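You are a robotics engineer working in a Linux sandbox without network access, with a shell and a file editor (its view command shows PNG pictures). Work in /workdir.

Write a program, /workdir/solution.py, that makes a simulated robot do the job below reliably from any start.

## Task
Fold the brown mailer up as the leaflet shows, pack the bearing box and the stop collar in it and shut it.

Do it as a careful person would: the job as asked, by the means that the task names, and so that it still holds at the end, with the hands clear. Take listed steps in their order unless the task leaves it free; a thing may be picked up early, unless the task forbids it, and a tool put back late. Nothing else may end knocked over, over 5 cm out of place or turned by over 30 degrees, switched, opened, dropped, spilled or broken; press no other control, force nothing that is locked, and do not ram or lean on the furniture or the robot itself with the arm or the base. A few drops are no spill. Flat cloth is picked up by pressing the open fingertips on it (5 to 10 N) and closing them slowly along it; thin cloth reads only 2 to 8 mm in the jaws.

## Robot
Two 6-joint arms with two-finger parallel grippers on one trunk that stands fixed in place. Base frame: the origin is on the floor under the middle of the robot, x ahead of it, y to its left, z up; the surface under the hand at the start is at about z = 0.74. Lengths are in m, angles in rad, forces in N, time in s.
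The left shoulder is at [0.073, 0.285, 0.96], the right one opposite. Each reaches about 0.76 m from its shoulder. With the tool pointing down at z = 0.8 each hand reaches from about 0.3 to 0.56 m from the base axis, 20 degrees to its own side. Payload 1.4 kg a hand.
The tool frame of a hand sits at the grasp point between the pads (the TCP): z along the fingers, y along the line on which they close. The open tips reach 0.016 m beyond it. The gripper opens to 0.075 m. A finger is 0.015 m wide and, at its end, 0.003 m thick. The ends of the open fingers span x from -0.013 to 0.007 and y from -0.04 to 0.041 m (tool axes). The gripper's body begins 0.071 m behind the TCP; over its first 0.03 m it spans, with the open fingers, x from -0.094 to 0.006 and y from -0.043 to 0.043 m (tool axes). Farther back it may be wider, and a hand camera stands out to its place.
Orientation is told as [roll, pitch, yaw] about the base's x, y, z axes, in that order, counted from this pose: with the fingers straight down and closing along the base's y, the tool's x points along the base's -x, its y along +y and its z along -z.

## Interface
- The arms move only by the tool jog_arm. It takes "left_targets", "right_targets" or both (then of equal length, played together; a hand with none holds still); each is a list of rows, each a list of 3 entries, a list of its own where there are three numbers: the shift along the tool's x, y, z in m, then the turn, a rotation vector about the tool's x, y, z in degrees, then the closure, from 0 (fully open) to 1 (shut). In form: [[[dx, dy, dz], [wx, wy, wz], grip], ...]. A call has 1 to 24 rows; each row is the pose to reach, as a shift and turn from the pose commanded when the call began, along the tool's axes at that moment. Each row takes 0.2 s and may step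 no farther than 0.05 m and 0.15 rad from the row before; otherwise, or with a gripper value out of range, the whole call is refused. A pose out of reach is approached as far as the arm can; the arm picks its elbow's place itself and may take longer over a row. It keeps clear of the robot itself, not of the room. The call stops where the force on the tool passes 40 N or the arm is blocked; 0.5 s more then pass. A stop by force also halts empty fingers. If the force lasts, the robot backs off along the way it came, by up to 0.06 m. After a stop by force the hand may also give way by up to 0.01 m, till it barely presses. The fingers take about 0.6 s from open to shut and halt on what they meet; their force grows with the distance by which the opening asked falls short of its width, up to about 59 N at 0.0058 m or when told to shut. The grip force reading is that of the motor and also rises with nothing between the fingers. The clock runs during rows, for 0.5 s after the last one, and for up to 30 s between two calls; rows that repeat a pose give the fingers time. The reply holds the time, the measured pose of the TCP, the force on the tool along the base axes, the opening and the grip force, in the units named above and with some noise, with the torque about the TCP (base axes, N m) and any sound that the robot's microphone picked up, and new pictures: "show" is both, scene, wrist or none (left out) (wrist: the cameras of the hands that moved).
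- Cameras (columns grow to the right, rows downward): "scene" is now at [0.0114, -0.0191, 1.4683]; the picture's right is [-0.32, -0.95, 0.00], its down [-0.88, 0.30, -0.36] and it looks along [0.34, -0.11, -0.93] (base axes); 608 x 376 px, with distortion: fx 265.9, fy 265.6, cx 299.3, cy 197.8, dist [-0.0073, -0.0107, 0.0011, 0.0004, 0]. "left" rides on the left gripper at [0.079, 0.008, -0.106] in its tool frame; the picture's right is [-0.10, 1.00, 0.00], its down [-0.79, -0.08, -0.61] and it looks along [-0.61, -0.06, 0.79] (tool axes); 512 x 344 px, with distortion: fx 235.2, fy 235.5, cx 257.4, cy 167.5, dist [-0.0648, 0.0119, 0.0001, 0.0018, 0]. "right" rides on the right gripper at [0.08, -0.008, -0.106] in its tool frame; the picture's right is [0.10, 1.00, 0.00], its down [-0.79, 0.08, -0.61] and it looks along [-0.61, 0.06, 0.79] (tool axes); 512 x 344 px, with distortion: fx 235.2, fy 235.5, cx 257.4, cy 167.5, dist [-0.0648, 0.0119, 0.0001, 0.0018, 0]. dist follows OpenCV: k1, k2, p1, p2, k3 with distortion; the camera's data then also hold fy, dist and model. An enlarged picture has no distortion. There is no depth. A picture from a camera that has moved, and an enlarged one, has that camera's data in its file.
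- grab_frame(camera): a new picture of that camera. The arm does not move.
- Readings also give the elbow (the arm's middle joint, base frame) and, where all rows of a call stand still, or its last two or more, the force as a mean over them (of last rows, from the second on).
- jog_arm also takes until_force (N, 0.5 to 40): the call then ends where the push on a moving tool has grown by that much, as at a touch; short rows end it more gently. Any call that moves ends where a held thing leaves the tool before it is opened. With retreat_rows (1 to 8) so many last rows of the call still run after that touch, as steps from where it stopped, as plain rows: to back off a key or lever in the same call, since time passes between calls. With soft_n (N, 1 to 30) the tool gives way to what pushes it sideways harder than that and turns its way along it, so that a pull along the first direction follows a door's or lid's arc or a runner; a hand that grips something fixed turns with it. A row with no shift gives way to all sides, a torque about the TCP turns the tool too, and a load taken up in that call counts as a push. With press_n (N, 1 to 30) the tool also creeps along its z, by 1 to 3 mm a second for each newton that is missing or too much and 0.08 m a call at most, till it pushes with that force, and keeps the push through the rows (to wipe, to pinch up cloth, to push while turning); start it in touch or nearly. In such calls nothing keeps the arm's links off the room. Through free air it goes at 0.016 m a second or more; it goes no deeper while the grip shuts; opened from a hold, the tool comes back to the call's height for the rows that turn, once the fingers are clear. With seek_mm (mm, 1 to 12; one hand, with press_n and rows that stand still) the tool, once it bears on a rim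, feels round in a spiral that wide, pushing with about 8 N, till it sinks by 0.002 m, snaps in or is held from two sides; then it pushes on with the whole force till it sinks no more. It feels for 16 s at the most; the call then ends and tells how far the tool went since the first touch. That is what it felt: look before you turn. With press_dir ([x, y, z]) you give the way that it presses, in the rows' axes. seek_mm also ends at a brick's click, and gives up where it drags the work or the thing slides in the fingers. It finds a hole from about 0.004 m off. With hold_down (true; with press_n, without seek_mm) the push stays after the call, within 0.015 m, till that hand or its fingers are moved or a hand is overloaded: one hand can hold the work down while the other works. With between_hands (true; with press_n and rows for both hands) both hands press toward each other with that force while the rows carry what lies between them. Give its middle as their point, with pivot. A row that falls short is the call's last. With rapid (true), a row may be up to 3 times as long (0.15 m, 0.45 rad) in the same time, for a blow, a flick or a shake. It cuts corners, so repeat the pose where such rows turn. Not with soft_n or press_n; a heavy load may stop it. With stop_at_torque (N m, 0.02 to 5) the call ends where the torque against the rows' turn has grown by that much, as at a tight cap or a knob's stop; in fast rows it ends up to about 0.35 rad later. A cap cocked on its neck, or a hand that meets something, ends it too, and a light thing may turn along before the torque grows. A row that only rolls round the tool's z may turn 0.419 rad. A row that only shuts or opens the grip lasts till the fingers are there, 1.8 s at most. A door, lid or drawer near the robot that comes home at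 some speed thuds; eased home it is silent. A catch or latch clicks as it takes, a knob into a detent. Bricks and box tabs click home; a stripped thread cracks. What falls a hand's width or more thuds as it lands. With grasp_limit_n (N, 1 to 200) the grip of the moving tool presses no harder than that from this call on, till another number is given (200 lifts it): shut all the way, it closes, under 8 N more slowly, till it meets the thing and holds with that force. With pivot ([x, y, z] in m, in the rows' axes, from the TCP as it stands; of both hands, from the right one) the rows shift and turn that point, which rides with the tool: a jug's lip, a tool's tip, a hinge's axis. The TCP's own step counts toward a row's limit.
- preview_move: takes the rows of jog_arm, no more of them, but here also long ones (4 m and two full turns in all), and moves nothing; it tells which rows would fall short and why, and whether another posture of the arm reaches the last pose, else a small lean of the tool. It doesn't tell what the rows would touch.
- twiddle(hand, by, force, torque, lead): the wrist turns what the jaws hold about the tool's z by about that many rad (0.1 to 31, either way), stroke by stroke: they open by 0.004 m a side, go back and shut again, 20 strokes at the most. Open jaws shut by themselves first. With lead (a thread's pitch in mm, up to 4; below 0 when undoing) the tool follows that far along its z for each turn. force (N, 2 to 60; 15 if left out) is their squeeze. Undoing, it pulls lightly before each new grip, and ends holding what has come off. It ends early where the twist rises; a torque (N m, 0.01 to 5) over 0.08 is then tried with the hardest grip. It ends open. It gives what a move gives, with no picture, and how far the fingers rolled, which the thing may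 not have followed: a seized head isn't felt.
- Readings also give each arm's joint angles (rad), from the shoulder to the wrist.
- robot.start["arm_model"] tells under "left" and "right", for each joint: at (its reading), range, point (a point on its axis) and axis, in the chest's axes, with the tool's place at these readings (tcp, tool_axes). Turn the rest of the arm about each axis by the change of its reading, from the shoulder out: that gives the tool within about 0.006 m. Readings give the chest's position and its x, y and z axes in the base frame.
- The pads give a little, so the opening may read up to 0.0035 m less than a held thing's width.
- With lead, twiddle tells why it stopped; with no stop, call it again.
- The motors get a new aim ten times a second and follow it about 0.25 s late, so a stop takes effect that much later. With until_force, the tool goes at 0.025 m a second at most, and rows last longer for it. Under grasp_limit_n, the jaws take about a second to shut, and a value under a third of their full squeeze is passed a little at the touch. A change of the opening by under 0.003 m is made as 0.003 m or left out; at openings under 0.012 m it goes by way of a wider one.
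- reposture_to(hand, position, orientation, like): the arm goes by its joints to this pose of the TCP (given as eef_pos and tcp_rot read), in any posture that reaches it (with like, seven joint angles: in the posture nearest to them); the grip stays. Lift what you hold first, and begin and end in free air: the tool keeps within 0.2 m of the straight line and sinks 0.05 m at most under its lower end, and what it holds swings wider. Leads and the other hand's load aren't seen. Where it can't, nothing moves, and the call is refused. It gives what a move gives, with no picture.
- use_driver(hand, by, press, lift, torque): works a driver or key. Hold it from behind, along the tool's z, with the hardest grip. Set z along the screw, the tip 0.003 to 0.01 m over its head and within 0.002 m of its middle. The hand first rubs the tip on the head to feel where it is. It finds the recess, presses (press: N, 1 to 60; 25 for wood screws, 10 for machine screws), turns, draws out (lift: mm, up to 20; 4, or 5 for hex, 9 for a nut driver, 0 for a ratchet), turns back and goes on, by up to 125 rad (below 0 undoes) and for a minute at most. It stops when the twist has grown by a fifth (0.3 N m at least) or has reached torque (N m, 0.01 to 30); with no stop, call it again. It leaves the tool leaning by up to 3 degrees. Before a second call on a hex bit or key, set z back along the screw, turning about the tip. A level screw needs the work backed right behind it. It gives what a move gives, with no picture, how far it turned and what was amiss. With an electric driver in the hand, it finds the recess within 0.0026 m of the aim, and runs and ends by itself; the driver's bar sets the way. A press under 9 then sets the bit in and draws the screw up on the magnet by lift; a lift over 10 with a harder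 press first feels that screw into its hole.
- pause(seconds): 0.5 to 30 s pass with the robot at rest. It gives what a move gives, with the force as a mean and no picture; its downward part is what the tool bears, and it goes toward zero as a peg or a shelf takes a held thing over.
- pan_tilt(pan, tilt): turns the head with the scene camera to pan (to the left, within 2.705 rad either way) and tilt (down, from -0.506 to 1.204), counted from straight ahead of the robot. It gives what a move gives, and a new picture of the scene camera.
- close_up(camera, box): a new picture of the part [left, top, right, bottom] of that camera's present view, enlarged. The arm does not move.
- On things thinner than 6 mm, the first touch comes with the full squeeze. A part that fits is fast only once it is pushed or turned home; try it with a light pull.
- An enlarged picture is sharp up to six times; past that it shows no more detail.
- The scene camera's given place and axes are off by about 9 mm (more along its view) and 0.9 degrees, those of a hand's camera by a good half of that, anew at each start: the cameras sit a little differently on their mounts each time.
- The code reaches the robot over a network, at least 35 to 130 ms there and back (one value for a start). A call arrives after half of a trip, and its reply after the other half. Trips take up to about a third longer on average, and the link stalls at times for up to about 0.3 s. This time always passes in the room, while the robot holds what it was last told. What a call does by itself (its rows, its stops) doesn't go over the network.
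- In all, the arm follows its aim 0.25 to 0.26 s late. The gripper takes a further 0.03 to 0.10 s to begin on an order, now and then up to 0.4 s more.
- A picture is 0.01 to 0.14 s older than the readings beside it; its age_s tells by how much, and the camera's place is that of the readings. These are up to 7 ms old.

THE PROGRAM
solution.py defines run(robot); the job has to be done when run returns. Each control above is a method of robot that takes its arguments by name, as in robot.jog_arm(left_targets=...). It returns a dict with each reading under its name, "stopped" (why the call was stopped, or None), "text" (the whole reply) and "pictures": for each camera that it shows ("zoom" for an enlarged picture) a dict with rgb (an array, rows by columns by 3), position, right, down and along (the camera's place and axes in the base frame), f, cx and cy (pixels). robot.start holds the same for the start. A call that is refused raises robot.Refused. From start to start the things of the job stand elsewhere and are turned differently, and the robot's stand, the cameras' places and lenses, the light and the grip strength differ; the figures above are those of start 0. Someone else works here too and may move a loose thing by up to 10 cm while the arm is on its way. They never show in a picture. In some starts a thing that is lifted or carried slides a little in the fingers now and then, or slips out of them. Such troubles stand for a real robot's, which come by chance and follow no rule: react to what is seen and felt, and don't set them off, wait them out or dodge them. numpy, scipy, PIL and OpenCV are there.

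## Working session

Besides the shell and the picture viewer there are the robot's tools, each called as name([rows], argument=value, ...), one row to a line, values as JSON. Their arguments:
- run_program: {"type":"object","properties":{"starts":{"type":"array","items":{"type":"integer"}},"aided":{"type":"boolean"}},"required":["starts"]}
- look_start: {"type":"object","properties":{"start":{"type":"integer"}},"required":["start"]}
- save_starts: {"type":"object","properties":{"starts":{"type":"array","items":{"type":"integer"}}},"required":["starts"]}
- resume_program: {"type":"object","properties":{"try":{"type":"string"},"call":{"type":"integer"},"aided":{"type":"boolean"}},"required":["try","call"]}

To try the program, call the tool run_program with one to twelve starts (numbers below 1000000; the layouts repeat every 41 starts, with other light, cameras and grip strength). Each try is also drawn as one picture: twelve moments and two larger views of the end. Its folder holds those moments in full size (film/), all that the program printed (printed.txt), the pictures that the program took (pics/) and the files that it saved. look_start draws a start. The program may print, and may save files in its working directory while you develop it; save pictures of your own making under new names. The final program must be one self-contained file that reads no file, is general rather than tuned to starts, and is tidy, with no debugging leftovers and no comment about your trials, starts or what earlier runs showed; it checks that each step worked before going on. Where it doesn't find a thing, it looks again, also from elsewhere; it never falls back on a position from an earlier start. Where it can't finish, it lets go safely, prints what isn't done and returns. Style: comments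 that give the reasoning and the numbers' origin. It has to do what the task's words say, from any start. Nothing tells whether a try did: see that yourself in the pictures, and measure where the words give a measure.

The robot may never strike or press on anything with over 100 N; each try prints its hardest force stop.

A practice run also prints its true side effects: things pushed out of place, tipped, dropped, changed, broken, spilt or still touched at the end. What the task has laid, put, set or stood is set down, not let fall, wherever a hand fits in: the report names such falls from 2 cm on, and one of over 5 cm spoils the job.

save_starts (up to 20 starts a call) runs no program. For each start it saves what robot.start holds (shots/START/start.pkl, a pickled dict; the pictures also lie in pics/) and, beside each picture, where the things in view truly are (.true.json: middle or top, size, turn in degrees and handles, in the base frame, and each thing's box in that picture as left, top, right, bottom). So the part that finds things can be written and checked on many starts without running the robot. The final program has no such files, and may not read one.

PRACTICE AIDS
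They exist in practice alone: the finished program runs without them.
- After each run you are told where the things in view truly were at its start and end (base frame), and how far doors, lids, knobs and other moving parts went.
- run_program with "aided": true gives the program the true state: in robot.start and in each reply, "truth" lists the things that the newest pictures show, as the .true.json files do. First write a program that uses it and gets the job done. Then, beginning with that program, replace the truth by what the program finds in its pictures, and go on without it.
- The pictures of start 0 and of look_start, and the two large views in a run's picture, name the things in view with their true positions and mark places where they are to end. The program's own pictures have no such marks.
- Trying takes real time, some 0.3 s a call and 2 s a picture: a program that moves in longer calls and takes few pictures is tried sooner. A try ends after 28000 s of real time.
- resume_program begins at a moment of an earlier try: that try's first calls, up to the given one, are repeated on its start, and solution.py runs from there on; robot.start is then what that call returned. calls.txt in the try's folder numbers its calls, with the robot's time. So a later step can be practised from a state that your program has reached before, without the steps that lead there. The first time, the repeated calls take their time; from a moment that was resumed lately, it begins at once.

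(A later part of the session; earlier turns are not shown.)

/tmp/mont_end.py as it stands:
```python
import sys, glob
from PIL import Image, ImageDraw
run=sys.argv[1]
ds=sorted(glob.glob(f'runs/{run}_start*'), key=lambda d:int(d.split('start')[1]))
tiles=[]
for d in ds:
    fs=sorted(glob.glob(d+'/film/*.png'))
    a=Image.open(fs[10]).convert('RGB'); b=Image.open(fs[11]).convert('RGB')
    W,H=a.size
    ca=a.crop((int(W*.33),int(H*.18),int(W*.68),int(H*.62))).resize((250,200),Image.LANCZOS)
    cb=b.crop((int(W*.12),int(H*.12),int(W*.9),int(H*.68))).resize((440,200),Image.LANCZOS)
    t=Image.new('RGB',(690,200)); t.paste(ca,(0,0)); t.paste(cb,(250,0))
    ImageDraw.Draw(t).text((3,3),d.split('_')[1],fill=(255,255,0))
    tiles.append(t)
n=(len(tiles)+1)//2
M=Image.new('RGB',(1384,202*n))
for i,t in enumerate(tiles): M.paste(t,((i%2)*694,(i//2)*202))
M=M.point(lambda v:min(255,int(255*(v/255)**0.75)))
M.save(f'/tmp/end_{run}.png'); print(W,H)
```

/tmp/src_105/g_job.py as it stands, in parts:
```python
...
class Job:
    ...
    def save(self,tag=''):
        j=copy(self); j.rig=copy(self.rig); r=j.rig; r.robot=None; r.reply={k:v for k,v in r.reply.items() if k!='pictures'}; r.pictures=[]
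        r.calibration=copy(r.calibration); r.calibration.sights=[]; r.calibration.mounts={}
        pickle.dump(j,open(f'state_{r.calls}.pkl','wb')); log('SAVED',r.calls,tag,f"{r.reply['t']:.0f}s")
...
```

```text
truly, at the start (base frame, m): brown mailer middle [0.379, -0.183, 0.741], turned -54.0 degrees; bearing box middle [0.37, 0.192, 0.749], turned -119.0 degrees; brown mailer inside top [0.382, -0.18, 0.743], turned -54.0 degrees; stop collar middle [0.297, -0.437, 0.748], turned -139.0 degrees; brown mailer left inner wall middle [0.265, -0.025, 0.741], turned to 0.0 degrees (shut 90.0, open 0.0); brown mailer left wall top middle [0.285, -0.053, 0.741], turned to 0.0 degrees (shut 90.0, open 0.0); brown mailer left outer wall middle [0.305, -0.081, 0.741], turned to -0.0 degrees (shut 90.0, open 0.0); brown mailer left back ear middle [0.382, -0.039, 0.741], turned to 0.0 degrees (shut 90.0, open 0.0); brown mailer left front ear middle [0.241, -0.14, 0.741], turned to -0.0 degrees (shut 90.0, open 0.0); brown mailer left lid wing middle [0.459, 0.005, 0.741], turned to 0.0 degrees (shut 90.0, open 0.0); brown mailer front wall middle [0.308, -0.234, 0.741], turned to 0.0 degrees (shut 90.0, open 0.0); brown mailer right front ear middle [0.376, -0.327, 0.741], turned to -0.0 degrees (shut 90.0, open 0.0); brown mailer back wall middle [0.45, -0.131, 0.741], turned to -0.0 degrees (shut 90.0, open 0.0); brown mailer lid middle [0.52, -0.081, 0.741], turned to -0.0 degrees (shut 90.0, open 0.0); brown mailer right outer wall middle [0.452, -0.284, 0.741], turned to -0.0 degrees (shut 90.0, open 0.0); brown mailer right wall top middle [0.472, -0.312, 0.741], turned to 0.0 degrees (shut 90.0, open 0.0)
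truly, at the end (base frame, m): brown mailer middle [0.383, 0.0, 0.741], turned -88.0 degrees; bearing box middle [0.375, 0.02, 0.752], turned -179.0 degrees; brown mailer right wall top middle [0.386, -0.09, 0.805], turned to 87.3 degrees (shut 90.0, open 0.0); brown mailer left wall top middle [0.381, 0.09, 0.805], turned to 86.8 degrees (shut 90.0, open 0.0); brown mailer right front ear middle [0.354, -0.091, 0.772], turned to 89.5 degrees (shut 90.0, open 0.0); brown mailer right outer wall middle [0.386, -0.093, 0.773], turned to 89.6 degrees (shut 90.0, open 0.0); brown mailer left outer wall middle [0.381, 0.094, 0.773], turned to 89.6 degrees (shut 90.0, open 0.0); brown mailer left front ear middle [0.349, 0.089, 0.772], turned to 89.5 degrees (shut 90.0, open 0.0); brown mailer right inner wall middle [0.386, -0.086, 0.774], turned to 92.0 degrees (shut 90.0, open 0.0); brown mailer right lid wing middle [0.387, -0.082, 0.779], turned to 90.0 degrees (shut 90.0, open 0.0); brown mailer left inner wall middle [0.381, 0.087, 0.774], turned to 92.5 degrees (shut 90.0, open 0.0); brown mailer left lid wing middle [0.382, 0.082, 0.779], turned to 90.5 degrees (shut 90.0, open 0.0); brown mailer lid middle [0.384, 0.0, 0.802], turned to 91.2 degrees (shut 90.0, open 0.0); brown mailer front wall middle [0.326, -0.002, 0.773], turned to 89.2 degrees (shut 90.0, open 0.0); brown mailer tuck flap middle [0.329, -0.001, 0.772], turned to 88.4 degrees (shut 90.0, open 0.0); brown mailer back wall middle [0.439, 0.002, 0.773], turned to 91.2 degrees (shut 90.0, open 0.0)
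truly, parts that move: brown mailer left inner wall turns from 90 (shut) to 0 (open) degrees: 0 at the start, 0 to 110.3 on the way, 92.5 at the end; brown mailer left wall top turns from 90 (shut) to 0 (open) degrees: 0 at the start, -0.4 to 97.8 on the way, 86.8 at the end; brown mailer left outer wall turns from 90 (shut) to 0 (open) degrees: -0 at the start, -2.9 to 90.4 on the way, 89.6 at the end; brown mailer left back ear turns from 90 (shut) to 0 (open) degrees: 0 at the start, -77.5 to 169.6 on the way, 89.5 at the end; brown mailer left front ear turns from 90 (shut) to 0 (open) degrees: -0 at the start, -76.5 to 163.8 on the way, 89.5 at the end; brown mailer left lid wing turns from 90 (shut) to 0 (open) degrees: 0 at the start, 0 to 170.3 on the way, 90.5 at the end; brown mailer front wall turns from 90 (shut) to 0 (open) degrees: 0 at the start, 0 to 162.6 on the way, 89.2 at the end; brown mailer right front ear turns from 90 (shut) to 0 (open) degrees: -0 at the start, -76.5 to 160.3 on the way, 89.5 at the end
lift_back was broken off: the finger did not catch the edge of the card
lift_back has not worked: back at -0 degrees
The mailer is folded, packed and shut.

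start 2079: the program ran to its end; ended at 989 s after 527 calls; force stops 0; side effects: none; picture: runs/105_start2079/film.png
truly, at the start (base frame, m): brown mailer middle [0.333, -0.048, 0.741], turned -84.0 degrees; bearing box middle [0.43, 0.233, 0.749], turned 120.0 degrees; brown mailer inside top [0.337, -0.047, 0.743], turned -84.0 degrees; stop collar middle [0.482, -0.342, 0.748], turned -149.0 degrees; brown mailer left inner wall middle [0.311, 0.145, 0.741], turned to 0.0 degrees (shut 90.0, open 0.0); brown mailer right inner wall middle [0.354, -0.241, 0.741], turned to 0.0 degrees (shut 90.0, open 0.0); brown mailer left wall top middle [0.315, 0.111, 0.741], turned to 0.0 degrees (shut 90.0, open 0.0); brown mailer right wall top middle [0.35, -0.207, 0.741], turned to 0.0 degrees (shut 90.0, open 0.0); brown mailer left outer wall middle [0.319, 0.076, 0.741], turned to -0.0 degrees (shut 90.0, open 0.0); brown mailer right front ear middle [0.259, -0.172, 0.741], turned to -0.0 degrees (shut 90.0, open 0.0); brown mailer right outer wall middle [0.346, -0.172, 0.741], turned to -0.0 degrees (shut 90.0, open 0.0); brown mailer left back ear middle [0.406, 0.076, 0.741], turned to 0.0 degrees (shut 90.0, open 0.0); brown mailer left front ear middle [0.234, 0.057, 0.741], turned to -0.0 degrees (shut 90.0, open 0.0)
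truly, at the end (base frame, m): brown mailer middle [0.386, -0.011, 0.741], turned -89.0 degrees; bearing box middle [0.379, 0.01, 0.752], turned 91.0 degrees; brown mailer right wall top middle [0.388, -0.101, 0.805], turned to 86.8 degrees (shut 90.0, open 0.0); brown mailer left wall top middle [0.384, 0.08, 0.805], turned to 86.9 degrees (shut 90.0, open 0.0); brown mailer right front ear middle [0.356, -0.101, 0.772], turned to 89.5 degrees (shut 90.0, open 0.0); brown mailer right outer wall middle [0.388, -0.104, 0.773], turned to 89.6 degrees (shut 90.0, open 0.0); brown mailer left outer wall middle [0.384, 0.083, 0.773], turned to 89.6 degrees (shut 90.0, open 0.0); brown mailer left front ear middle [0.352, 0.079, 0.772], turned to 89.5 degrees (shut 90.0, open 0.0); brown mailer right inner wall middle [0.388, -0.097, 0.774], turned to 92.5 degrees (shut 90.0, open 0.0); brown mailer right lid wing middle [0.389, -0.092, 0.779], turned to 90.0 degrees (shut 90.0, open 0.0); brown mailer left inner wall middle [0.384, 0.076, 0.774], turned to 92.4 degrees (shut 90.0, open 0.0); brown mailer left lid wing middle [0.385, 0.071, 0.779], turned to 91.3 degrees (shut 90.0, open 0.0); brown mailer lid middle [0.386, -0.011, 0.802], turned to 91.2 degrees (shut 90.0, open 0.0); brown mailer front wall middle [0.329, -0.012, 0.773], turned to 89.2 degrees (shut 90.0, open 0.0); brown mailer tuck flap middle [0.332, -0.012, 0.772], turned to 88.4 degrees (shut 90.0, open 0.0); brown mailer back wall middle [0.442, -0.009, 0.773], turned to 91.2 degrees (shut 90.0, open 0.0)
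truly, parts that move: brown mailer left inner wall turns from 90 (shut) to 0 (open) degrees: 0 at the start, -0.3 to 110.7 on the way, 92.4 at the end; brown mailer right inner wall turns from 90 (shut) to 0 (open) degrees: 0 at the start, 0 to 110.1 on the way, 92.5 at the end; brown mailer left wall top turns from 90 (shut) to 0 (open) degrees: 0 at the start, -0.5 to 97.7 on the way, 86.9 at the end; brown mailer right wall top turns from 90 (shut) to 0 (open) degrees: 0 at the start, -0.3 to 97.9 on the way, 86.8 at the end; brown mailer left outer wall turns from 90 (shut) to 0 (open) degrees: -0 at the start, -0.8 to 90.4 on the way, 89.6 at the end; brown mailer right front ear turns from 90 (shut) to 0 (open) degrees: -0 at the start, -73.4 to 158.8 on the way, 89.5 at the end; brown mailer right outer wall turns from 90 (shut) to 0 (open) degrees: -0 at the start, -1.7 to 90.4 on the way, 89.6 at the end; brown mailer left back ear turns from 90 (shut) to 0 (open) degrees: 0 at the start, -77.6 to 169.6 on the way, 89.5 at the end
The mailer is folded, packed and shut.

start 2080: the program ran to its end; ended at 970 s after 519 calls; force stops 0; side effects: none; picture: runs/105_start2080/film.png
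truly, at the start (base frame, m): brown mailer middle [0.461, -0.187, 0.741], turned -91.0 degrees; bearing box middle [0.469, 0.178, 0.749], turned -57.0 degrees; brown mailer inside top [0.465, -0.187, 0.743], turned -91.0 degrees; stop collar middle [0.378, -0.462, 0.748], turned -11.0 degrees; brown mailer left front ear middle [0.375, -0.072, 0.741], turned to -0.0 degrees (shut 90.0, open 0.0); brown mailer left inner wall middle [0.463, 0.007, 0.741], turned to 0.0 degrees (shut 90.0, open 0.0); brown mailer right front ear middle [0.373, -0.301, 0.741], turned to -0.0 degrees (shut 90.0, open 0.0); brown mailer left wall top middle [0.462, -0.028, 0.741], turned to 0.0 degrees (shut 90.0, open 0.0); brown mailer left outer wall middle [0.462, -0.062, 0.741], turned to -0.0 degrees (shut 90.0, open 0.0); brown mailer front wall middle [0.373, -0.186, 0.741], turned to 0.0 degrees (shut 90.0, open 0.0); brown mailer right outer wall middle [0.459, -0.312, 0.741], turned to -0.0 degrees (shut 90.0, open 0.0); brown mailer right wall top middle [0.459, -0.347, 0.741], turned to 0.0 degrees (shut 90.0, open 0.0); brown mailer right inner wall middle [0.459, -0.382, 0.741], turned to 0.0 degrees (shut 90.0, open 0.0); brown mailer left back ear middle [0.548, -0.073, 0.741], turned to 0.0 degrees (shut 90.0, open 0.0); brown mailer right back ear middle [0.546, -0.303, 0.741], turned to 0.0 degrees (shut 90.0, open 0.0); brown mailer back wall middle [0.549, -0.188, 0.741], turned to -0.0 degrees (shut 90.0, open 0.0)
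truly, at the end (base frame, m): brown mailer middle [0.369, -0.004, 0.741], turned -96.0 degrees; brown mailer left wall top middle [0.378, 0.086, 0.805], turned to 88.0 degrees (shut 90.0, open 0.0); brown mailer right wall top middle [0.36, -0.094, 0.805], turned to 88.0 degrees (shut 90.0, open 0.0); brown mailer left front ear middle [0.346, 0.089, 0.772], turned to 89.5 degrees (shut 90.0, open 0.0); brown mailer left outer wall middle [0.378, 0.089, 0.773], turned to 89.6 degrees (shut 90.0, open 0.0); brown mailer right outer wall middle [0.36, -0.097, 0.773], turned to 89.6 degrees (shut 90.0, open 0.0); brown mailer left inner wall middle [0.378, 0.082, 0.774], turned to 91.3 degrees (shut 90.0, open 0.0); brown mailer left lid wing middle [0.378, 0.077, 0.779], turned to 91.3 degrees (shut 90.0, open 0.0); brown mailer right inner wall middle [0.361, -0.09, 0.774], turned to 91.4 degrees (shut 90.0, open 0.0); brown mailer right front ear middle [0.328, -0.09, 0.772], turned to 89.5 degrees (shut 90.0, open 0.0); brown mailer right lid wing middle [0.362, -0.085, 0.779], turned to 91.0 degrees (shut 90.0, open 0.0); brown mailer lid middle [0.369, -0.004, 0.802], turned to 91.2 degrees (shut 90.0, open 0.0); brown mailer front wall middle [0.312, 0.002, 0.773], turned to 89.2 degrees (shut 90.0, open 0.0); brown mailer tuck flap middle [0.315, 0.001, 0.772], turned to 88.4 degrees (shut 90.0, open 0.0); brown mailer back wall middle [0.425, -0.009, 0.773], turned to 91.2 degrees (shut 90.0, open 0.0)
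truly, parts that move: brown mailer left front ear turns from 90 (shut) to 0 (open) degrees: -0 at the start, -69.1 to 152.8 on the way, 89.5 at the end; brown mailer left inner wall turns from 90 (shut) to 0 (open) degrees: 0 at the start, 0 to 109 on the way, 91.3 at the end; brown mailer right front ear turns from 90 (shut) to 0 (open) degrees: -0 at the start, -69.1 to 155.5 on the way, 89.5 at the end; brown mailer left wall top turns from 90 (shut) to 0 (open) degrees: 0 at the start, -0.3 to 98 on the way, 88 at the end; brown mailer left outer wall turns from 90 (shut) to 0 (open) degrees: -0 at the start, -1.7 to 90.4 on the way, 89.6 at the end; brown mailer front wall turns from 90 (shut) to 0 (open) degrees: 0 at the start, 0 to 159.1 on the way, 89.2 at the end; brown mailer right outer wall turns from 90 (shut) to 0 (open) degrees: -0 at the start, -2.2 to 90.4 on the way, 89.6 at the end; brown mailer right wall top turns from 90 (shut) to 0 (open) degrees: 0 at the start, -0.5 to 96.6 on the way, 88 at the end
The mailer is folded, packed and shut.

start 2081: the program ran to its end; ended at 1003 s after 532 calls; force stops 0; side effects: none; picture: runs/105_start2081/film.png
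truly, at the start (base frame, m): brown mailer middle [0.511, -0.079, 0.741], turned 158.0 degrees; bearing box middle [0.536, 0.281, 0.749], turned -1.0 degrees; brown mailer inside top [0.509, -0.083, 0.743], turned 158.0 degrees; stop collar middle [0.53, -0.385, 0.748], turned 80.0 degrees; brown mailer right lid wing middle [0.347, -0.201, 0.741], turned to 0.0 degrees (shut 90.0, open 0.0); brown mailer right back ear middle [0.372, -0.116, 0.741], turned to 0.0 degrees (shut 90.0, open 0.0); brown mailer lid middle [0.445, -0.241, 0.741], turned to -0.0 degrees (shut 90.0, open 0.0); brown mailer back wall middle [0.478, -0.161, 0.741], turned to -0.0 degrees (shut 90.0, open 0.0); brown mailer tuck flap middle [0.414, -0.317, 0.741], turned to -0.0 degrees (shut 90.0, open 0.0); brown mailer right outer wall middle [0.395, -0.032, 0.741], turned to -0.0 degrees (shut 90.0, open 0.0); brown mailer right wall top middle [0.363, -0.019, 0.741], turned to 0.0 degrees (shut 90.0, open 0.0); brown mailer right inner wall middle [0.331, -0.006, 0.741], turned to 0.0 degrees (shut 90.0, open 0.0); brown mailer left lid wing middle [0.542, -0.281, 0.741], turned to 0.0 degrees (shut 90.0, open 0.0); brown mailer left back ear middle [0.585, -0.203, 0.741], turned to 0.0 degrees (shut 90.0, open 0.0); brown mailer right front ear middle [0.437, 0.045, 0.741], turned to -0.0 degrees (shut 90.0, open 0.0); brown mailer front wall middle [0.544, 0.002, 0.741], turned to 0.0 degrees (shut 90.0, open 0.0)
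truly, at the end (base frame, m): brown mailer middle [0.369, -0.014, 0.741], turned -89.0 degrees; bearing box middle [0.362, 0.006, 0.752], turned 1.0 degrees; brown mailer left wall top middle [0.368, 0.076, 0.805], turned to 88.5 degrees (shut 90.0, open 0.0); brown mailer right wall top middle [0.371, -0.104, 0.805], turned to 88.1 degrees (shut 90.0, open 0.0); brown mailer left outer wall middle [0.368, 0.079, 0.773], turned to 89.6 degrees (shut 90.0, open 0.0); brown mailer right outer wall middle [0.371, -0.108, 0.773], turned to 89.6 degrees (shut 90.0, open 0.0); brown mailer left front ear middle [0.336, 0.076, 0.772], turned to 89.5 degrees (shut 90.0, open 0.0); brown mailer right front ear middle [0.339, -0.105, 0.772], turned to 89.5 degrees (shut 90.0, open 0.0); brown mailer left inner wall middle [0.368, 0.072, 0.774], turned to 90.9 degrees (shut 90.0, open 0.0); brown mailer left lid wing middle [0.369, 0.067, 0.779], turned to 91.6 degrees (shut 90.0, open 0.0); brown mailer right inner wall middle [0.371, -0.1, 0.774], turned to 91.2 degrees (shut 90.0, open 0.0); brown mailer right lid wing middle [0.371, -0.095, 0.779], turned to 92.2 degrees (shut 90.0, open 0.0); brown mailer lid middle [0.37, -0.014, 0.802], turned to 91.2 degrees (shut 90.0, open 0.0); brown mailer front wall middle [0.312, -0.015, 0.773], turned to 89.2 degrees (shut 90.0, open 0.0); brown mailer tuck flap middle [0.316, -0.015, 0.772], turned to 88.4 degrees (shut 90.0, open 0.0); brown mailer back wall middle [0.425, -0.013, 0.773], turned to 91.2 degrees (shut 90.0, open 0.0)
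truly, parts that move: brown mailer right lid wing turns from 90 (shut) to 0 (open) degrees: 0 at the start, 0 to 171.5 on the way, 92.2 at the end; brown mailer right back ear turns from 90 (shut) to 0 (open) degrees: 0 at the start, -78.8 to 167.9 on the way, 89.5 at the end; brown mailer lid turns from 90 (shut) to 0 (open) degrees: -0 at the start, -60.6 to 91.2 on the way, 91.2 at the end; brown mailer back wall turns from 90 (shut) to 0 (open) degrees: -0 at the start, -0 to 162.7 on the way, 91.2 at the end; brown mailer tuck flap turns from 90 (shut) to 0 (open) degrees: -0 at the start, -5.8 to 119.5 on the way, 88.4 at the end; brown mailer right outer wall turns from 90 (shut) to 0 (open) degrees: -0 at the start, -2 to 90.4 on the way, 89.6 at the end; brown mailer right wall top turns from 90 (shut) to 0 (open) degrees: 0 at the start, -1 to 98 on the way, 88.1 at the end; brown mailer right inner wall turns from 90 (shut) to 0 (open) degrees: 0 at the start, -0.2 to 110.5 on the way, 91.2 at the end
The mailer is folded, packed and shut.

start 2082: the program ran to its end; ended at 954 s after 521 calls; force stops 0; side effects: none; picture: runs/105_start2082/film.png
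truly, at the start (base frame, m): brown mailer middle [0.396, -0.175, 0.741], turned -9.0 degrees; bearing box middle [0.418, 0.279, 0.749], turned 157.0 degrees; brown mailer inside top [0.397, -0.171, 0.743], turned -9.0 degrees; stop collar middle [0.466, -0.381, 0.748], turned 29.0 degrees; brown mailer left front ear middle [0.269, -0.242, 0.741], turned to -0.0 degrees (shut 90.0, open 0.0); brown mailer front wall middle [0.382, -0.261, 0.741], turned to 0.0 degrees (shut 90.0, open 0.0); brown mailer tuck flap middle [0.437, 0.079, 0.741], turned to -0.0 degrees (shut 90.0, open 0.0); brown mailer left lid wing middle [0.32, 0.015, 0.741], turned to 0.0 degrees (shut 90.0, open 0.0); brown mailer left outer wall middle [0.273, -0.155, 0.741], turned to -0.0 degrees (shut 90.0, open 0.0); brown mailer left wall top middle [0.238, -0.149, 0.741], turned to -0.0 degrees (shut 90.0, open 0.0); brown mailer left inner wall middle [0.205, -0.144, 0.741], turned to -0.0 degrees (shut 90.0, open 0.0)
truly, at the end (base frame, m): brown mailer middle [0.364, -0.029, 0.741], turned -91.0 degrees; bearing box middle [0.359, -0.007, 0.752], turned 178.0 degrees; brown mailer right wall top middle [0.362, -0.12, 0.805], turned to 87.4 degrees (shut 90.0, open 0.0); brown mailer left wall top middle [0.366, 0.061, 0.805], turned to 90.1 degrees (shut 90.0, open 0.0); brown mailer right outer wall middle [0.362, -0.123, 0.773], turned to 89.6 degrees (shut 90.0, open 0.0); brown mailer right front ear middle [0.33, -0.119, 0.772], turned to 89.5 degrees (shut 90.0, open 0.0); brown mailer right inner wall middle [0.362, -0.116, 0.774], turned to 92.0 degrees (shut 90.0, open 0.0); brown mailer right lid wing middle [0.363, -0.111, 0.779], turned to 90.4 degrees (shut 90.0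, open 0.0); brown mailer left outer wall middle [0.366, 0.064, 0.773], turned to 89.6 degrees (shut 90.0, open 0.0); brown mailer left front ear middle [0.334, 0.061, 0.772], turned to 89.5 degrees (shut 90.0, open 0.0); brown mailer left lid wing middle [0.367, 0.053, 0.779], turned to 89.6 degrees (shut 90.0, open 0.0); brown mailer left inner wall middle [0.366, 0.057, 0.774], turned to 89.2 degrees (shut 90.0, open 0.0); brown mailer lid middle [0.364, -0.029, 0.802], turned to 91.2 degrees (shut 90.0, open 0.0); brown mailer front wall middle [0.307, -0.028, 0.773], turned to 89.2 degrees (shut 90.0, open 0.0); brown mailer tuck flap middle [0.31, -0.028, 0.772], turned to 88.4 degrees (shut 90.0, open 0.0); brown mailer back wall middle [0.42, -0.031, 0.773], turned to 91.2 degrees (shut 90.0, open 0.0)
truly, parts that move: brown mailer left front ear turns from 90 (shut) to 0 (open) degrees: -0 at the start, -73.6 to 170.9 on the way, 89.5 at the end; brown mailer front wall turns from 90 (shut) to 0 (open) degrees: 0 at the start, 0 to 161.5 on the way, 89.2 at the end; brown mailer tuck flap turns from 90 (shut) to 0 (open) degrees: -0 at the start, -9.9 to 122 on the way, 88.4 at the end; brown mailer left lid wing turns from 90 (shut) to 0 (open) degrees: 0 at the start, 0 to 168.8 on the way, 89.6 at the end; brown mailer left outer wall turns from 90 (shut) to 0 (open) degrees: -0 at the start, -1.6 to 90.4 on the way, 89.6 at the end; brown mailer left wall top turns from 90 (shut) to 0 (open) degrees: -0 at the start, -0.6 to 97.8 on the way, 90.1 at the end; brown mailer left inner wall turns from 90 (shut) to 0 (open) degrees: -0 at the start, -0 to 110.4 on the way, 89.2 at the end; brown mailer left back ear turns from 90 (shut) to 0 (open) degrees: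 0 at the start, -78.4 to 165.5 on the way, 89.5 at the end
The mailer is folded, packed and shut.

start 2083: the program ran to its end; ended at 1006 s after 527 calls; force stops 0; side effects: none; picture: runs/105_start2083/film.png
truly, at the start (base frame, m): brown mailer middle [0.292, 0.034, 0.741], turned -96.0 degrees; bearing box middle [0.411, 0.278, 0.749], turned -153.0 degrees; brown mailer inside top [0.296, 0.033, 0.743], turned -96.0 degrees; stop collar middle [0.484, -0.221, 0.748], turned -177.0 degrees; brown mailer left wall top middle [0.308, 0.193, 0.741], turned to 0.0 degrees (shut 90.0, open 0.0); brown mailer left inner wall middle [0.312, 0.227, 0.741], turned to 0.0 degrees (shut 90.0, open 0.0); brown mailer left outer wall middle [0.305, 0.158, 0.741], turned to -0.0 degrees (shut 90.0, open 0.0); brown mailer left back ear middle [0.39, 0.139, 0.741], turned to 0.0 degrees (shut 90.0, open 0.0); brown mailer left front ear middle [0.217, 0.157, 0.741], turned to -0.0 degrees (shut 90.0, open 0.0); brown mailer left lid wing middle [0.476, 0.12, 0.741], turned to 0.0 degrees (shut 90.0, open 0.0); brown mailer back wall middle [0.38, 0.025, 0.741], turned to -0.0 degrees (shut 90.0, open 0.0); brown mailer front wall middle [0.205, 0.042, 0.741], turned to 0.0 degrees (shut 90.0, open 0.0); brown mailer lid middle [0.465, 0.016, 0.741], turned to -0.0 degrees (shut 90.0, open 0.0); brown mailer tuck flap middle [0.548, 0.007, 0.741], turned to -0.0 degrees (shut 90.0, open 0.0); brown mailer right inner wall middle [0.272, -0.16, 0.741], turned to 0.0 degrees (shut 90.0, open 0.0); brown mailer right back ear middle [0.366, -0.09, 0.741], turned to 0.0 degrees (shut 90.0, open 0.0)
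truly, at the end (base frame, m): brown mailer middle [0.355, 0.046, 0.741], turned -87.0 degrees; brown mailer left wall top middle [0.35, 0.136, 0.805], turned to 87.5 degrees (shut 90.0, open 0.0); brown mailer right wall top middle [0.36, -0.044, 0.805], turned to 87.3 degrees (shut 90.0, open 0.0); brown mailer left outer wall middle [0.35, 0.14, 0.773], turned to 89.6 degrees (shut 90.0, open 0.0); brown mailer right outer wall middle [0.36, -0.047, 0.773], turned to 89.6 degrees (shut 90.0, open 0.0); brown mailer right front ear middle [0.328, -0.045, 0.772], turned to 89.5 degrees (shut 90.0, open 0.0); brown mailer left lid wing middle [0.352, 0.128, 0.779], turned to 90.3 degrees (shut 90.0, open 0.0); brown mailer left inner wall middle [0.351, 0.132, 0.774], turned to 91.8 degrees (shut 90.0, open 0.0); brown mailer left front ear middle [0.319, 0.135, 0.772], turned to 89.5 degrees (shut 90.0, open 0.0); brown mailer right inner wall middle [0.359, -0.04, 0.774], turned to 92.0 degrees (shut 90.0, open 0.0); brown mailer right lid wing middle [0.36, -0.035, 0.779], turned to 92.7 degrees (shut 90.0, open 0.0); brown mailer lid middle [0.355, 0.046, 0.802], turned to 91.2 degrees (shut 90.0, open 0.0); brown mailer front wall middle [0.298, 0.043, 0.773], turned to 89.2 degrees (shut 90.0, open 0.0); brown mailer tuck flap middle [0.301, 0.043, 0.772], turned to 88.4 degrees (shut 90.0, open 0.0); brown mailer back wall middle [0.411, 0.049, 0.773], turned to 91.2 degrees (shut 90.0, open 0.0)
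truly, parts that move: brown mailer left wall top turns from 90 (shut) to 0 (open) degrees: 0 at the start, -1.6 to 97.9 on the way, 87.5 at the end; brown mailer left inner wall turns from 90 (shut) to 0 (open) degrees: 0 at the start, 0 to 110.4 on the way, 91.8 at the end; brown mailer left outer wall turns from 90 (shut) to 0 (open) degrees: -0 at the start, -1.5 to 90.4 on the way, 89.6 at the end; brown mailer left back ear turns from 90 (shut) to 0 (open) degrees: 0 at the start, -78.8 to 165.2 on the way, 89.5 at the end; brown mailer left front ear turns from 90 (shut) to 0 (open) degrees: -0 at the start, -73.8 to 163.6 on the way, 89.5 at the end; brown mailer left lid wing turns from 90 (shut) to 0 (open) degrees: 0 at the start, 0 to 169.8 on the way, 90.3 at the end; brown mailer back wall turns from 90 (shut) to 0 (open) degrees: -0 at the start, -0 to 162.5 on the way, 91.2 at the end; brown mailer front wall turns from 90 (shut) to 0 (open) degrees: 0 at the start, 0 to 161.5 on the way, 89.2 at the end
The mailer is folded, packed and shut.

start 2084: the program ran to its end; ended at 1044 s after 553 calls; force stops 0; side effects: none; picture: runs/105_start2084/film.png
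truly, at the start (base frame, m): brown mailer middle [0.462, 0.05, 0.741], turned 150.0 degrees; bearing box middle [0.489, 0.263, 0.749], turned -138.0 degrees; brown mailer inside top [0.46, 0.046, 0.743], turned 150.0 degrees; stop collar middle [0.401, -0.27, 0.748], turned -180.0 degrees; brown mailer lid middle [0.375, -0.102, 0.741], turned to -0.0 degrees (shut 90.0, open 0.0); brown mailer right lid wing middle [0.284, -0.05, 0.741], turned to 0.0 degrees (shut 90.0, open 0.0); brown mailer tuck flap middle [0.334, -0.174, 0.741], turned to -0.0 degrees (shut 90.0, open 0.0); brown mailer back wall middle [0.418, -0.027, 0.741], turned to -0.0 degrees (shut 90.0, open 0.0); brown mailer right back ear middle [0.319, 0.031, 0.741], turned to 0.0 degrees (shut 90.0, open 0.0); brown mailer left lid wing middle [0.467, -0.154, 0.741], turned to 0.0 degrees (shut 90.0, open 0.0); brown mailer left back ear middle [0.519, -0.083, 0.741], turned to 0.0 degrees (shut 90.0, open 0.0); brown mailer right outer wall middle [0.353, 0.112, 0.741], turned to -0.0 degrees (shut 90.0, open 0.0); brown mailer right wall top middle [0.323, 0.129, 0.741], turned to -0.0 degrees (shut 90.0, open 0.0); brown mailer right inner wall middle [0.293, 0.146, 0.741], turned to -0.0 degrees (shut 90.0, open 0.0); brown mailer left outer wall middle [0.57, -0.012, 0.741], turned to -0.0 degrees (shut 90.0, open 0.0); brown mailer left wall top middle [0.601, -0.03, 0.741], turned to 0.0 degrees (shut 90.0, open 0.0)
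truly, at the end (base frame, m): brown mailer middle [0.377, -0.014, 0.741], turned -90.0 degrees; bearing box middle [0.372, 0.007, 0.752], turned 180.0 degrees; brown mailer right wall top middle [0.377, -0.105, 0.805], turned to 88.4 degrees (shut 90.0, open 0.0); brown mailer left wall top middle [0.377, 0.076, 0.805], turned to 87.4 degrees (shut 90.0, open 0.0); brown mailer right outer wall middle [0.377, -0.108, 0.773], turned to 89.6 degrees (shut 90.0, open 0.0); brown mailer right front ear middle [0.345, -0.104, 0.772], turned to 89.5 degrees (shut 90.0, open 0.0); brown mailer left outer wall middle [0.377, 0.079, 0.773], turned to 89.6 degrees (shut 90.0, open 0.0); brown mailer left front ear middle [0.345, 0.076, 0.772], turned to 89.5 degrees (shut 90.0, open 0.0); brown mailer right inner wall middle [0.377, -0.101, 0.774], turned to 90.9 degrees (shut 90.0, open 0.0); brown mailer right lid wing middle [0.378, -0.096, 0.779], turned to 90.5 degrees (shut 90.0, open 0.0); brown mailer left inner wall middle [0.377, 0.072, 0.774], turned to 91.9 degrees (shut 90.0, open 0.0); brown mailer left lid wing middle [0.378, 0.067, 0.779], turned to 91.0 degrees (shut 90.0, open 0.0); brown mailer lid middle [0.377, -0.014, 0.802], turned to 91.2 degrees (shut 90.0, open 0.0); brown mailer front wall middle [0.32, -0.014, 0.773], turned to 89.2 degrees (shut 90.0, open 0.0); brown mailer tuck flap middle [0.323, -0.014, 0.772], turned to 88.4 degrees (shut 90.0, open 0.0); brown mailer back wall middle [0.433, -0.014, 0.773], turned to 91.2 degrees (shut 90.0, open 0.0)
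truly, parts that move: brown mailer lid turns from 90 (shut) to 0 (open) degrees: -0 at the start, -63 to 91.2 on the way, 91.2 at the end; brown mailer right lid wing turns from 90 (shut) to 0 (open) degrees: 0 at the start, -0.1 to 170.6 on the way, 90.5 at the end; brown mailer tuck flap turns from 90 (shut) to 0 (open) degrees: -0 at the start, -5 to 120 on the way, 88.4 at the end; brown mailer back wall turns from 90 (shut) to 0 (open) degrees: -0 at the start, -1.2 to 162.2 on the way, 91.2 at the end; brown mailer right back ear turns from 90 (shut) to 0 (open) degrees: 0 at the start, -78 to 168.3 on the way, 89.5 at the end; brown mailer left lid wing turns from 90 (shut) to 0 (open) degrees: 0 at the start, 0 to 170.5 on the way, 91 at the end; brown mailer left back ear turns from 90 (shut) to 0 (open) degrees: 0 at the start, -78 to 165 on the way, 89.5 at the end; brown mailer right outer wall turns from 90 (shut) to 0 (open) degrees: -0 at the start, -5.4 to 90.4 on the way, 89.6 at the end
ear_in has not worked: right back ear at 9 degrees, front at 89 degrees, back at 92 degrees
ear_in has not worked: right front ear at 85 degrees, front at 79 degrees, back at 77 degrees
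The mailer is folded, packed and shut.
```

```bash
cd /workdir; python /tmp/mont_end.py 105
```

```text
640 400
```

View /tmp/end_105.png

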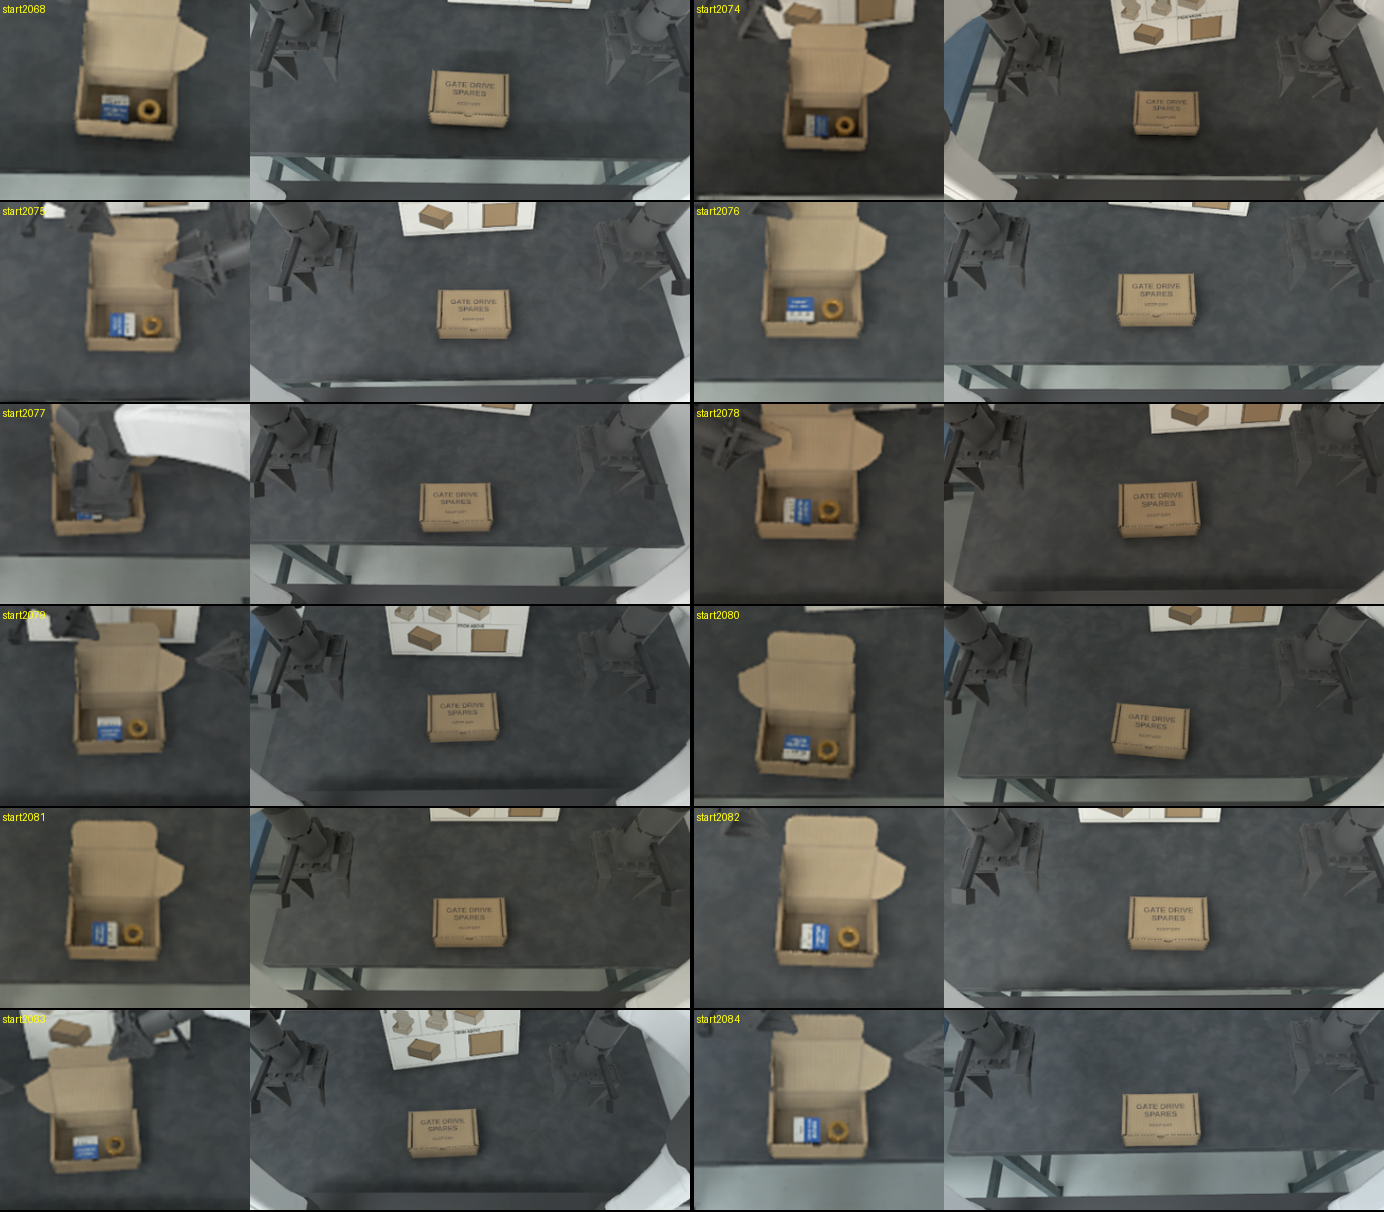

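```bash
cd /workdir; cat > /tmp/mont_in.py <<'E'
import sys,glob
from PIL import Image,ImageDraw
run=sys.argv[1]; ds=sorted(glob.glob(f'/workdir/runs/{run}_start*'))
if len(sys.argv)>2: ds=[d for d in ds if any(d.endswith(s) for s in sys.argv[2:])]
o=Image.new('RGB',(304*6,189*len(ds)))
for r,d in enumerate(ds):
    for c,f in enumerate(sorted(glob.glob(d+'/pics/*_zoom.png'))[-6:]):
        o.paste(Image.open(f).convert('RGB').resize((304,189)),(304*c,189*r))
    ImageDraw.Draw(o).text((2,189*r+2),d[-9:],fill='yellow')
o.save(f'/tmp/in_{run}.png')
E
python /tmp/mont_in.py 105 2077 2084
```

```text
(no output)
```

View /tmp/in_105.png

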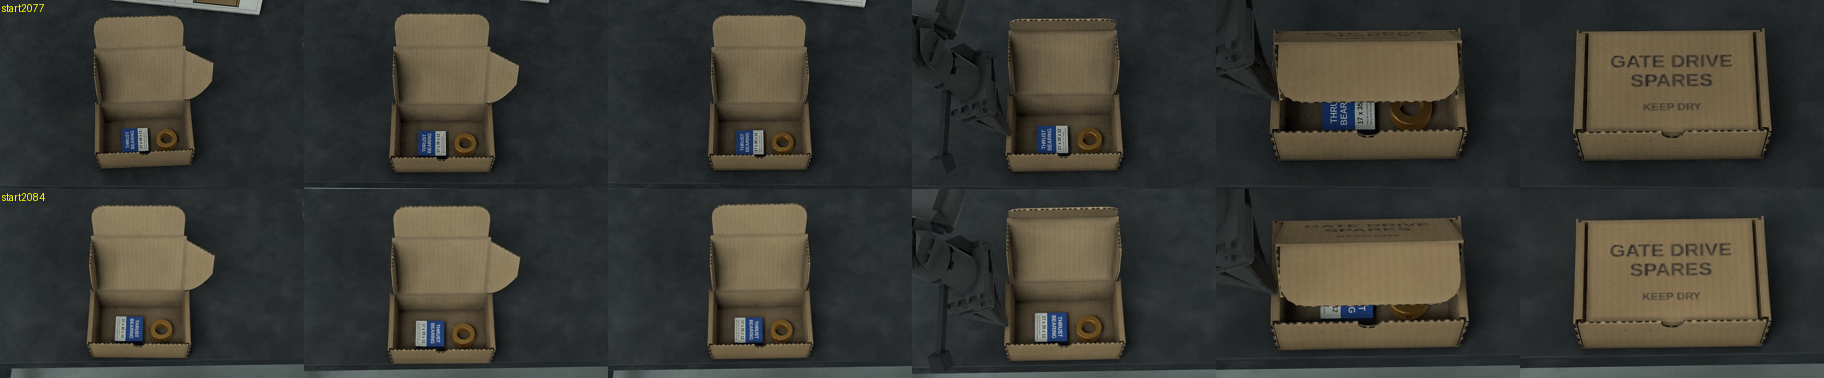

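run_program(starts=[2085,2086,2087,2088,2089,2090,2091,2092,2093,2094,2095,2096])

```text
start 2085: the program ran to its end; ended at 1002 s after 517 calls; force stops 0; side effects: none; picture: runs/106_start2085/film.png
truly, at the start (base frame, m): brown mailer middle [0.323, 0.045, 0.741], turned -101.0 degrees; bearing box middle [0.497, 0.296, 0.749], turned -36.0 degrees; brown mailer inside top [0.327, 0.044, 0.743], turned -101.0 degrees; stop collar middle [0.466, -0.38, 0.748], turned -125.0 degrees; brown mailer right wall top middle [0.293, -0.112, 0.741], turned to 0.0 degrees (shut 90.0, open 0.0); brown mailer right outer wall middle [0.299, -0.078, 0.741], turned to -0.0 degrees (shut 90.0, open 0.0); brown mailer right inner wall middle [0.286, -0.146, 0.741], turned to 0.0 degrees (shut 90.0, open 0.0); brown mailer right back ear middle [0.386, -0.085, 0.741], turned to 0.0 degrees (shut 90.0, open 0.0); brown mailer right front ear middle [0.216, -0.052, 0.741], turned to -0.0 degrees (shut 90.0, open 0.0); brown mailer right lid wing middle [0.475, -0.092, 0.741], turned to 0.0 degrees (shut 90.0, open 0.0); brown mailer back wall middle [0.409, 0.028, 0.741], turned to -0.0 degrees (shut 90.0, open 0.0); brown mailer front wall middle [0.237, 0.061, 0.741], turned to 0.0 degrees (shut 90.0, open 0.0); brown mailer lid middle [0.494, 0.012, 0.741], turned to -0.0 degrees (shut 90.0, open 0.0); brown mailer left back ear middle [0.43, 0.141, 0.741], turned to 0.0 degrees (shut 90.0, open 0.0); brown mailer left outer wall middle [0.346, 0.167, 0.741], turned to -0.0 degrees (shut 90.0, open 0.0); brown mailer tuck flap middle [0.575, -0.004, 0.741], turned to -0.0 degrees (shut 90.0, open 0.0)
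truly, at the end (base frame, m): brown mailer middle [0.388, -0.024, 0.741], turned -92.0 degrees; bearing box middle [0.381, -0.001, 0.752], turned -2.0 degrees; brown mailer right wall top middle [0.385, -0.114, 0.805], turned to 88.0 degrees (shut 90.0, open 0.0); brown mailer left wall top middle [0.392, 0.066, 0.805], turned to 88.0 degrees (shut 90.0, open 0.0); brown mailer right outer wall middle [0.384, -0.118, 0.773], turned to 89.6 degrees (shut 90.0, open 0.0); brown mailer left front ear middle [0.36, 0.067, 0.772], turned to 89.5 degrees (shut 90.0, open 0.0); brown mailer right front ear middle [0.353, -0.113, 0.772], turned to 89.5 degrees (shut 90.0, open 0.0); brown mailer left outer wall middle [0.392, 0.069, 0.773], turned to 89.6 degrees (shut 90.0, open 0.0); brown mailer right inner wall middle [0.385, -0.11, 0.774], turned to 91.3 degrees (shut 90.0, open 0.0); brown mailer right lid wing middle [0.386, -0.106, 0.779], turned to 90.7 degrees (shut 90.0, open 0.0); brown mailer left inner wall middle [0.392, 0.062, 0.774], turned to 91.4 degrees (shut 90.0, open 0.0); brown mailer left lid wing middle [0.392, 0.057, 0.779], turned to 91.1 degrees (shut 90.0, open 0.0); brown mailer lid middle [0.388, -0.024, 0.802], turned to 91.2 degrees (shut 90.0, open 0.0); brown mailer front wall middle [0.331, -0.022, 0.773], turned to 89.2 degrees (shut 90.0, open 0.0); brown mailer tuck flap middle [0.334, -0.022, 0.772], turned to 88.4 degrees (shut 90.0, open 0.0); brown mailer back wall middle [0.444, -0.026, 0.773], turned to 91.2 degrees (shut 90.0, open 0.0)
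truly, parts that move: brown mailer right wall top turns from 90 (shut) to 0 (open) degrees: 0 at the start, -0.9 to 98 on the way, 88 at the end; brown mailer right outer wall turns from 90 (shut) to 0 (open) degrees: -0 at the start, -1 to 90.4 on the way, 89.6 at the end; brown mailer right inner wall turns from 90 (shut) to 0 (open) degrees: 0 at the start, -0.1 to 110.6 on the way, 91.3 at the end; brown mailer right back ear turns from 90 (shut) to 0 (open) degrees: 0 at the start, -78.2 to 168.7 on the way, 89.5 at the end; brown mailer right front ear turns from 90 (shut) to 0 (open) degrees: -0 at the start, -72.4 to 159.7 on the way, 89.5 at the end; brown mailer right lid wing turns from 90 (shut) to 0 (open) degrees: 0 at the start, 0 to 170.4 on the way, 90.7 at the end; brown mailer back wall turns from 90 (shut) to 0 (open) degrees: -0 at the start, -0 to 162.3 on the way, 91.2 at the end; brown mailer front wall turns from 90 (shut) to 0 (open) degrees: 0 at the start, 0 to 160.1 on the way, 89.2 at the end
The mailer is folded, packed and shut.

start 2086: the program ran to its end; ended at 985 s after 535 calls; force stops 0; side effects: none; picture: runs/106_start2086/film.png
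truly, at the start (base frame, m): brown mailer middle [0.359, -0.077, 0.741], turned -29.0 degrees; bearing box middle [0.347, 0.205, 0.749], turned 10.0 degrees; brown mailer inside top [0.361, -0.074, 0.743], turned -29.0 degrees; stop collar middle [0.419, -0.317, 0.748], turned 13.0 degrees; brown mailer left back ear middle [0.301, 0.054, 0.741], turned to 0.0 degrees (shut 90.0, open 0.0); brown mailer left lid wing middle [0.353, 0.127, 0.741], turned to 0.0 degrees (shut 90.0, open 0.0); brown mailer front wall middle [0.316, -0.154, 0.741], turned to 0.0 degrees (shut 90.0, open 0.0); brown mailer right front ear middle [0.417, -0.209, 0.741], turned to -0.0 degrees (shut 90.0, open 0.0); brown mailer back wall middle [0.402, 0.0, 0.741], turned to -0.0 degrees (shut 90.0, open 0.0); brown mailer lid middle [0.444, 0.075, 0.741], turned to -0.0 degrees (shut 90.0, open 0.0); brown mailer left outer wall middle [0.25, -0.016, 0.741], turned to -0.0 degrees (shut 90.0, open 0.0); brown mailer left wall top middle [0.22, 0.001, 0.741], turned to -0.0 degrees (shut 90.0, open 0.0); brown mailer right outer wall middle [0.468, -0.138, 0.741], turned to -0.0 degrees (shut 90.0, open 0.0); brown mailer left inner wall middle [0.19, 0.018, 0.741], turned to -0.0 degrees (shut 90.0, open 0.0); brown mailer left front ear middle [0.216, -0.097, 0.741], turned to -0.0 degrees (shut 90.0, open 0.0); brown mailer right wall top middle [0.499, -0.155, 0.741], turned to 0.0 degrees (shut 90.0, open 0.0)
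truly, at the end (base frame, m): brown mailer middle [0.382, 0.002, 0.741], turned -87.0 degrees; bearing box middle [0.376, 0.024, 0.752], turned 3.0 degrees; brown mailer left wall top middle [0.377, 0.092, 0.805], turned to 87.6 degrees (shut 90.0, open 0.0); brown mailer right wall top middle [0.387, -0.088, 0.805], turned to 87.8 degrees (shut 90.0, open 0.0); brown mailer right front ear middle [0.355, -0.089, 0.772], turned to 89.5 degrees (shut 90.0, open 0.0); brown mailer left outer wall middle [0.377, 0.096, 0.773], turned to 89.6 degrees (shut 90.0, open 0.0); brown mailer right outer wall middle [0.388, -0.091, 0.773], turned to 89.6 degrees (shut 90.0, open 0.0); brown mailer left front ear middle [0.346, 0.09, 0.772], turned to 89.5 degrees (shut 90.0, open 0.0); brown mailer left inner wall middle [0.378, 0.088, 0.774], turned to 91.7 degrees (shut 90.0, open 0.0); brown mailer left lid wing middle [0.379, 0.084, 0.779], turned to 90.3 degrees (shut 90.0, open 0.0); brown mailer right inner wall middle [0.387, -0.084, 0.774], turned to 91.6 degrees (shut 90.0, open 0.0); brown mailer right lid wing middle [0.388, -0.079, 0.779], turned to 90.7 degrees (shut 90.0, open 0.0); brown mailer lid middle [0.383, 0.002, 0.802], turned to 91.2 degrees (shut 90.0, open 0.0); brown mailer front wall middle [0.326, -0.001, 0.773], turned to 89.2 degrees (shut 90.0, open 0.0); brown mailer tuck flap middle [0.329, -0.001, 0.772], turned to 88.4 degrees (shut 90.0, open 0.0); brown mailer back wall middle [0.438, 0.005, 0.773], turned to 91.2 degrees (shut 90.0, open 0.0)
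truly, parts that move: brown mailer left back ear turns from 90 (shut) to 0 (open) degrees: 0 at the start, -77.6 to 165.6 on the way, 89.5 at the end; brown mailer left lid wing turns from 90 (shut) to 0 (open) degrees: 0 at the start, 0 to 168.5 on the way, 90.3 at the end; brown mailer front wall turns from 90 (shut) to 0 (open) degrees: 0 at the start, 0 to 161.9 on the way, 89.2 at the end; brown mailer right front ear turns from 90 (shut) to 0 (open) degrees: -0 at the start, -74 to 161 on the way, 89.5 at the end; brown mailer back wall turns from 90 (shut) to 0 (open) degrees: -0 at the start, -0.1 to 162.1 on the way, 91.2 at the end; brown mailer lid turns from 90 (shut) to 0 (open) degrees: -0 at the start, -62.2 to 91.2 on the way, 91.2 at the end; brown mailer left outer wall turns from 90 (shut) to 0 (open) degrees: -0 at the start, -2.4 to 90.4 on the way, 89.6 at the end; brown mailer left wall top turns from 90 (shut) to 0 (open) degrees: -0 at the start, -0.5 to 97.9 on the way, 87.6 at the end
stow was broken off: stopped in row 10 (left hand): the held thing left the tool; the commanded pose is now the measured one
The mailer is folded, packed and shut.

start 2087: the program ran to its end; ended at 996 s after 527 calls; force stops 0; side effects: none; picture: runs/106_start2087/film.png
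truly, at the start (base frame, m): brown mailer middle [0.353, 0.098, 0.741], turned 45.0 degrees; bearing box middle [0.411, 0.361, 0.749], turned -100.0 degrees; brown mailer inside top [0.35, 0.1, 0.743], turned 45.0 degrees; stop collar middle [0.41, -0.249, 0.748], turned -49.0 degrees; brown mailer left wall top middle [0.24, -0.016, 0.741], turned to 0.0 degrees (shut 90.0, open 0.0); brown mailer right back ear middle [0.372, 0.24, 0.741], turned to 0.0 degrees (shut 90.0, open 0.0); brown mailer left outer wall middle [0.265, 0.009, 0.741], turned to -0.0 degrees (shut 90.0, open 0.0); brown mailer left inner wall middle [0.216, -0.04, 0.741], turned to 0.0 degrees (shut 90.0, open 0.0); brown mailer right lid wing middle [0.303, 0.296, 0.741], turned to 0.0 degrees (shut 90.0, open 0.0); brown mailer left front ear middle [0.333, -0.045, 0.741], turned to -0.0 degrees (shut 90.0, open 0.0); brown mailer right outer wall middle [0.441, 0.186, 0.741], turned to -0.0 degrees (shut 90.0, open 0.0); brown mailer left back ear middle [0.21, 0.077, 0.741], turned to 0.0 degrees (shut 90.0, open 0.0); brown mailer back wall middle [0.29, 0.16, 0.741], turned to -0.0 degrees (shut 90.0, open 0.0); brown mailer right wall top middle [0.466, 0.211, 0.741], turned to 0.0 degrees (shut 90.0, open 0.0); brown mailer lid middle [0.229, 0.221, 0.741], turned to -0.0 degrees (shut 90.0, open 0.0); brown mailer right inner wall middle [0.49, 0.235, 0.741], turned to 0.0 degrees (shut 90.0, open 0.0)
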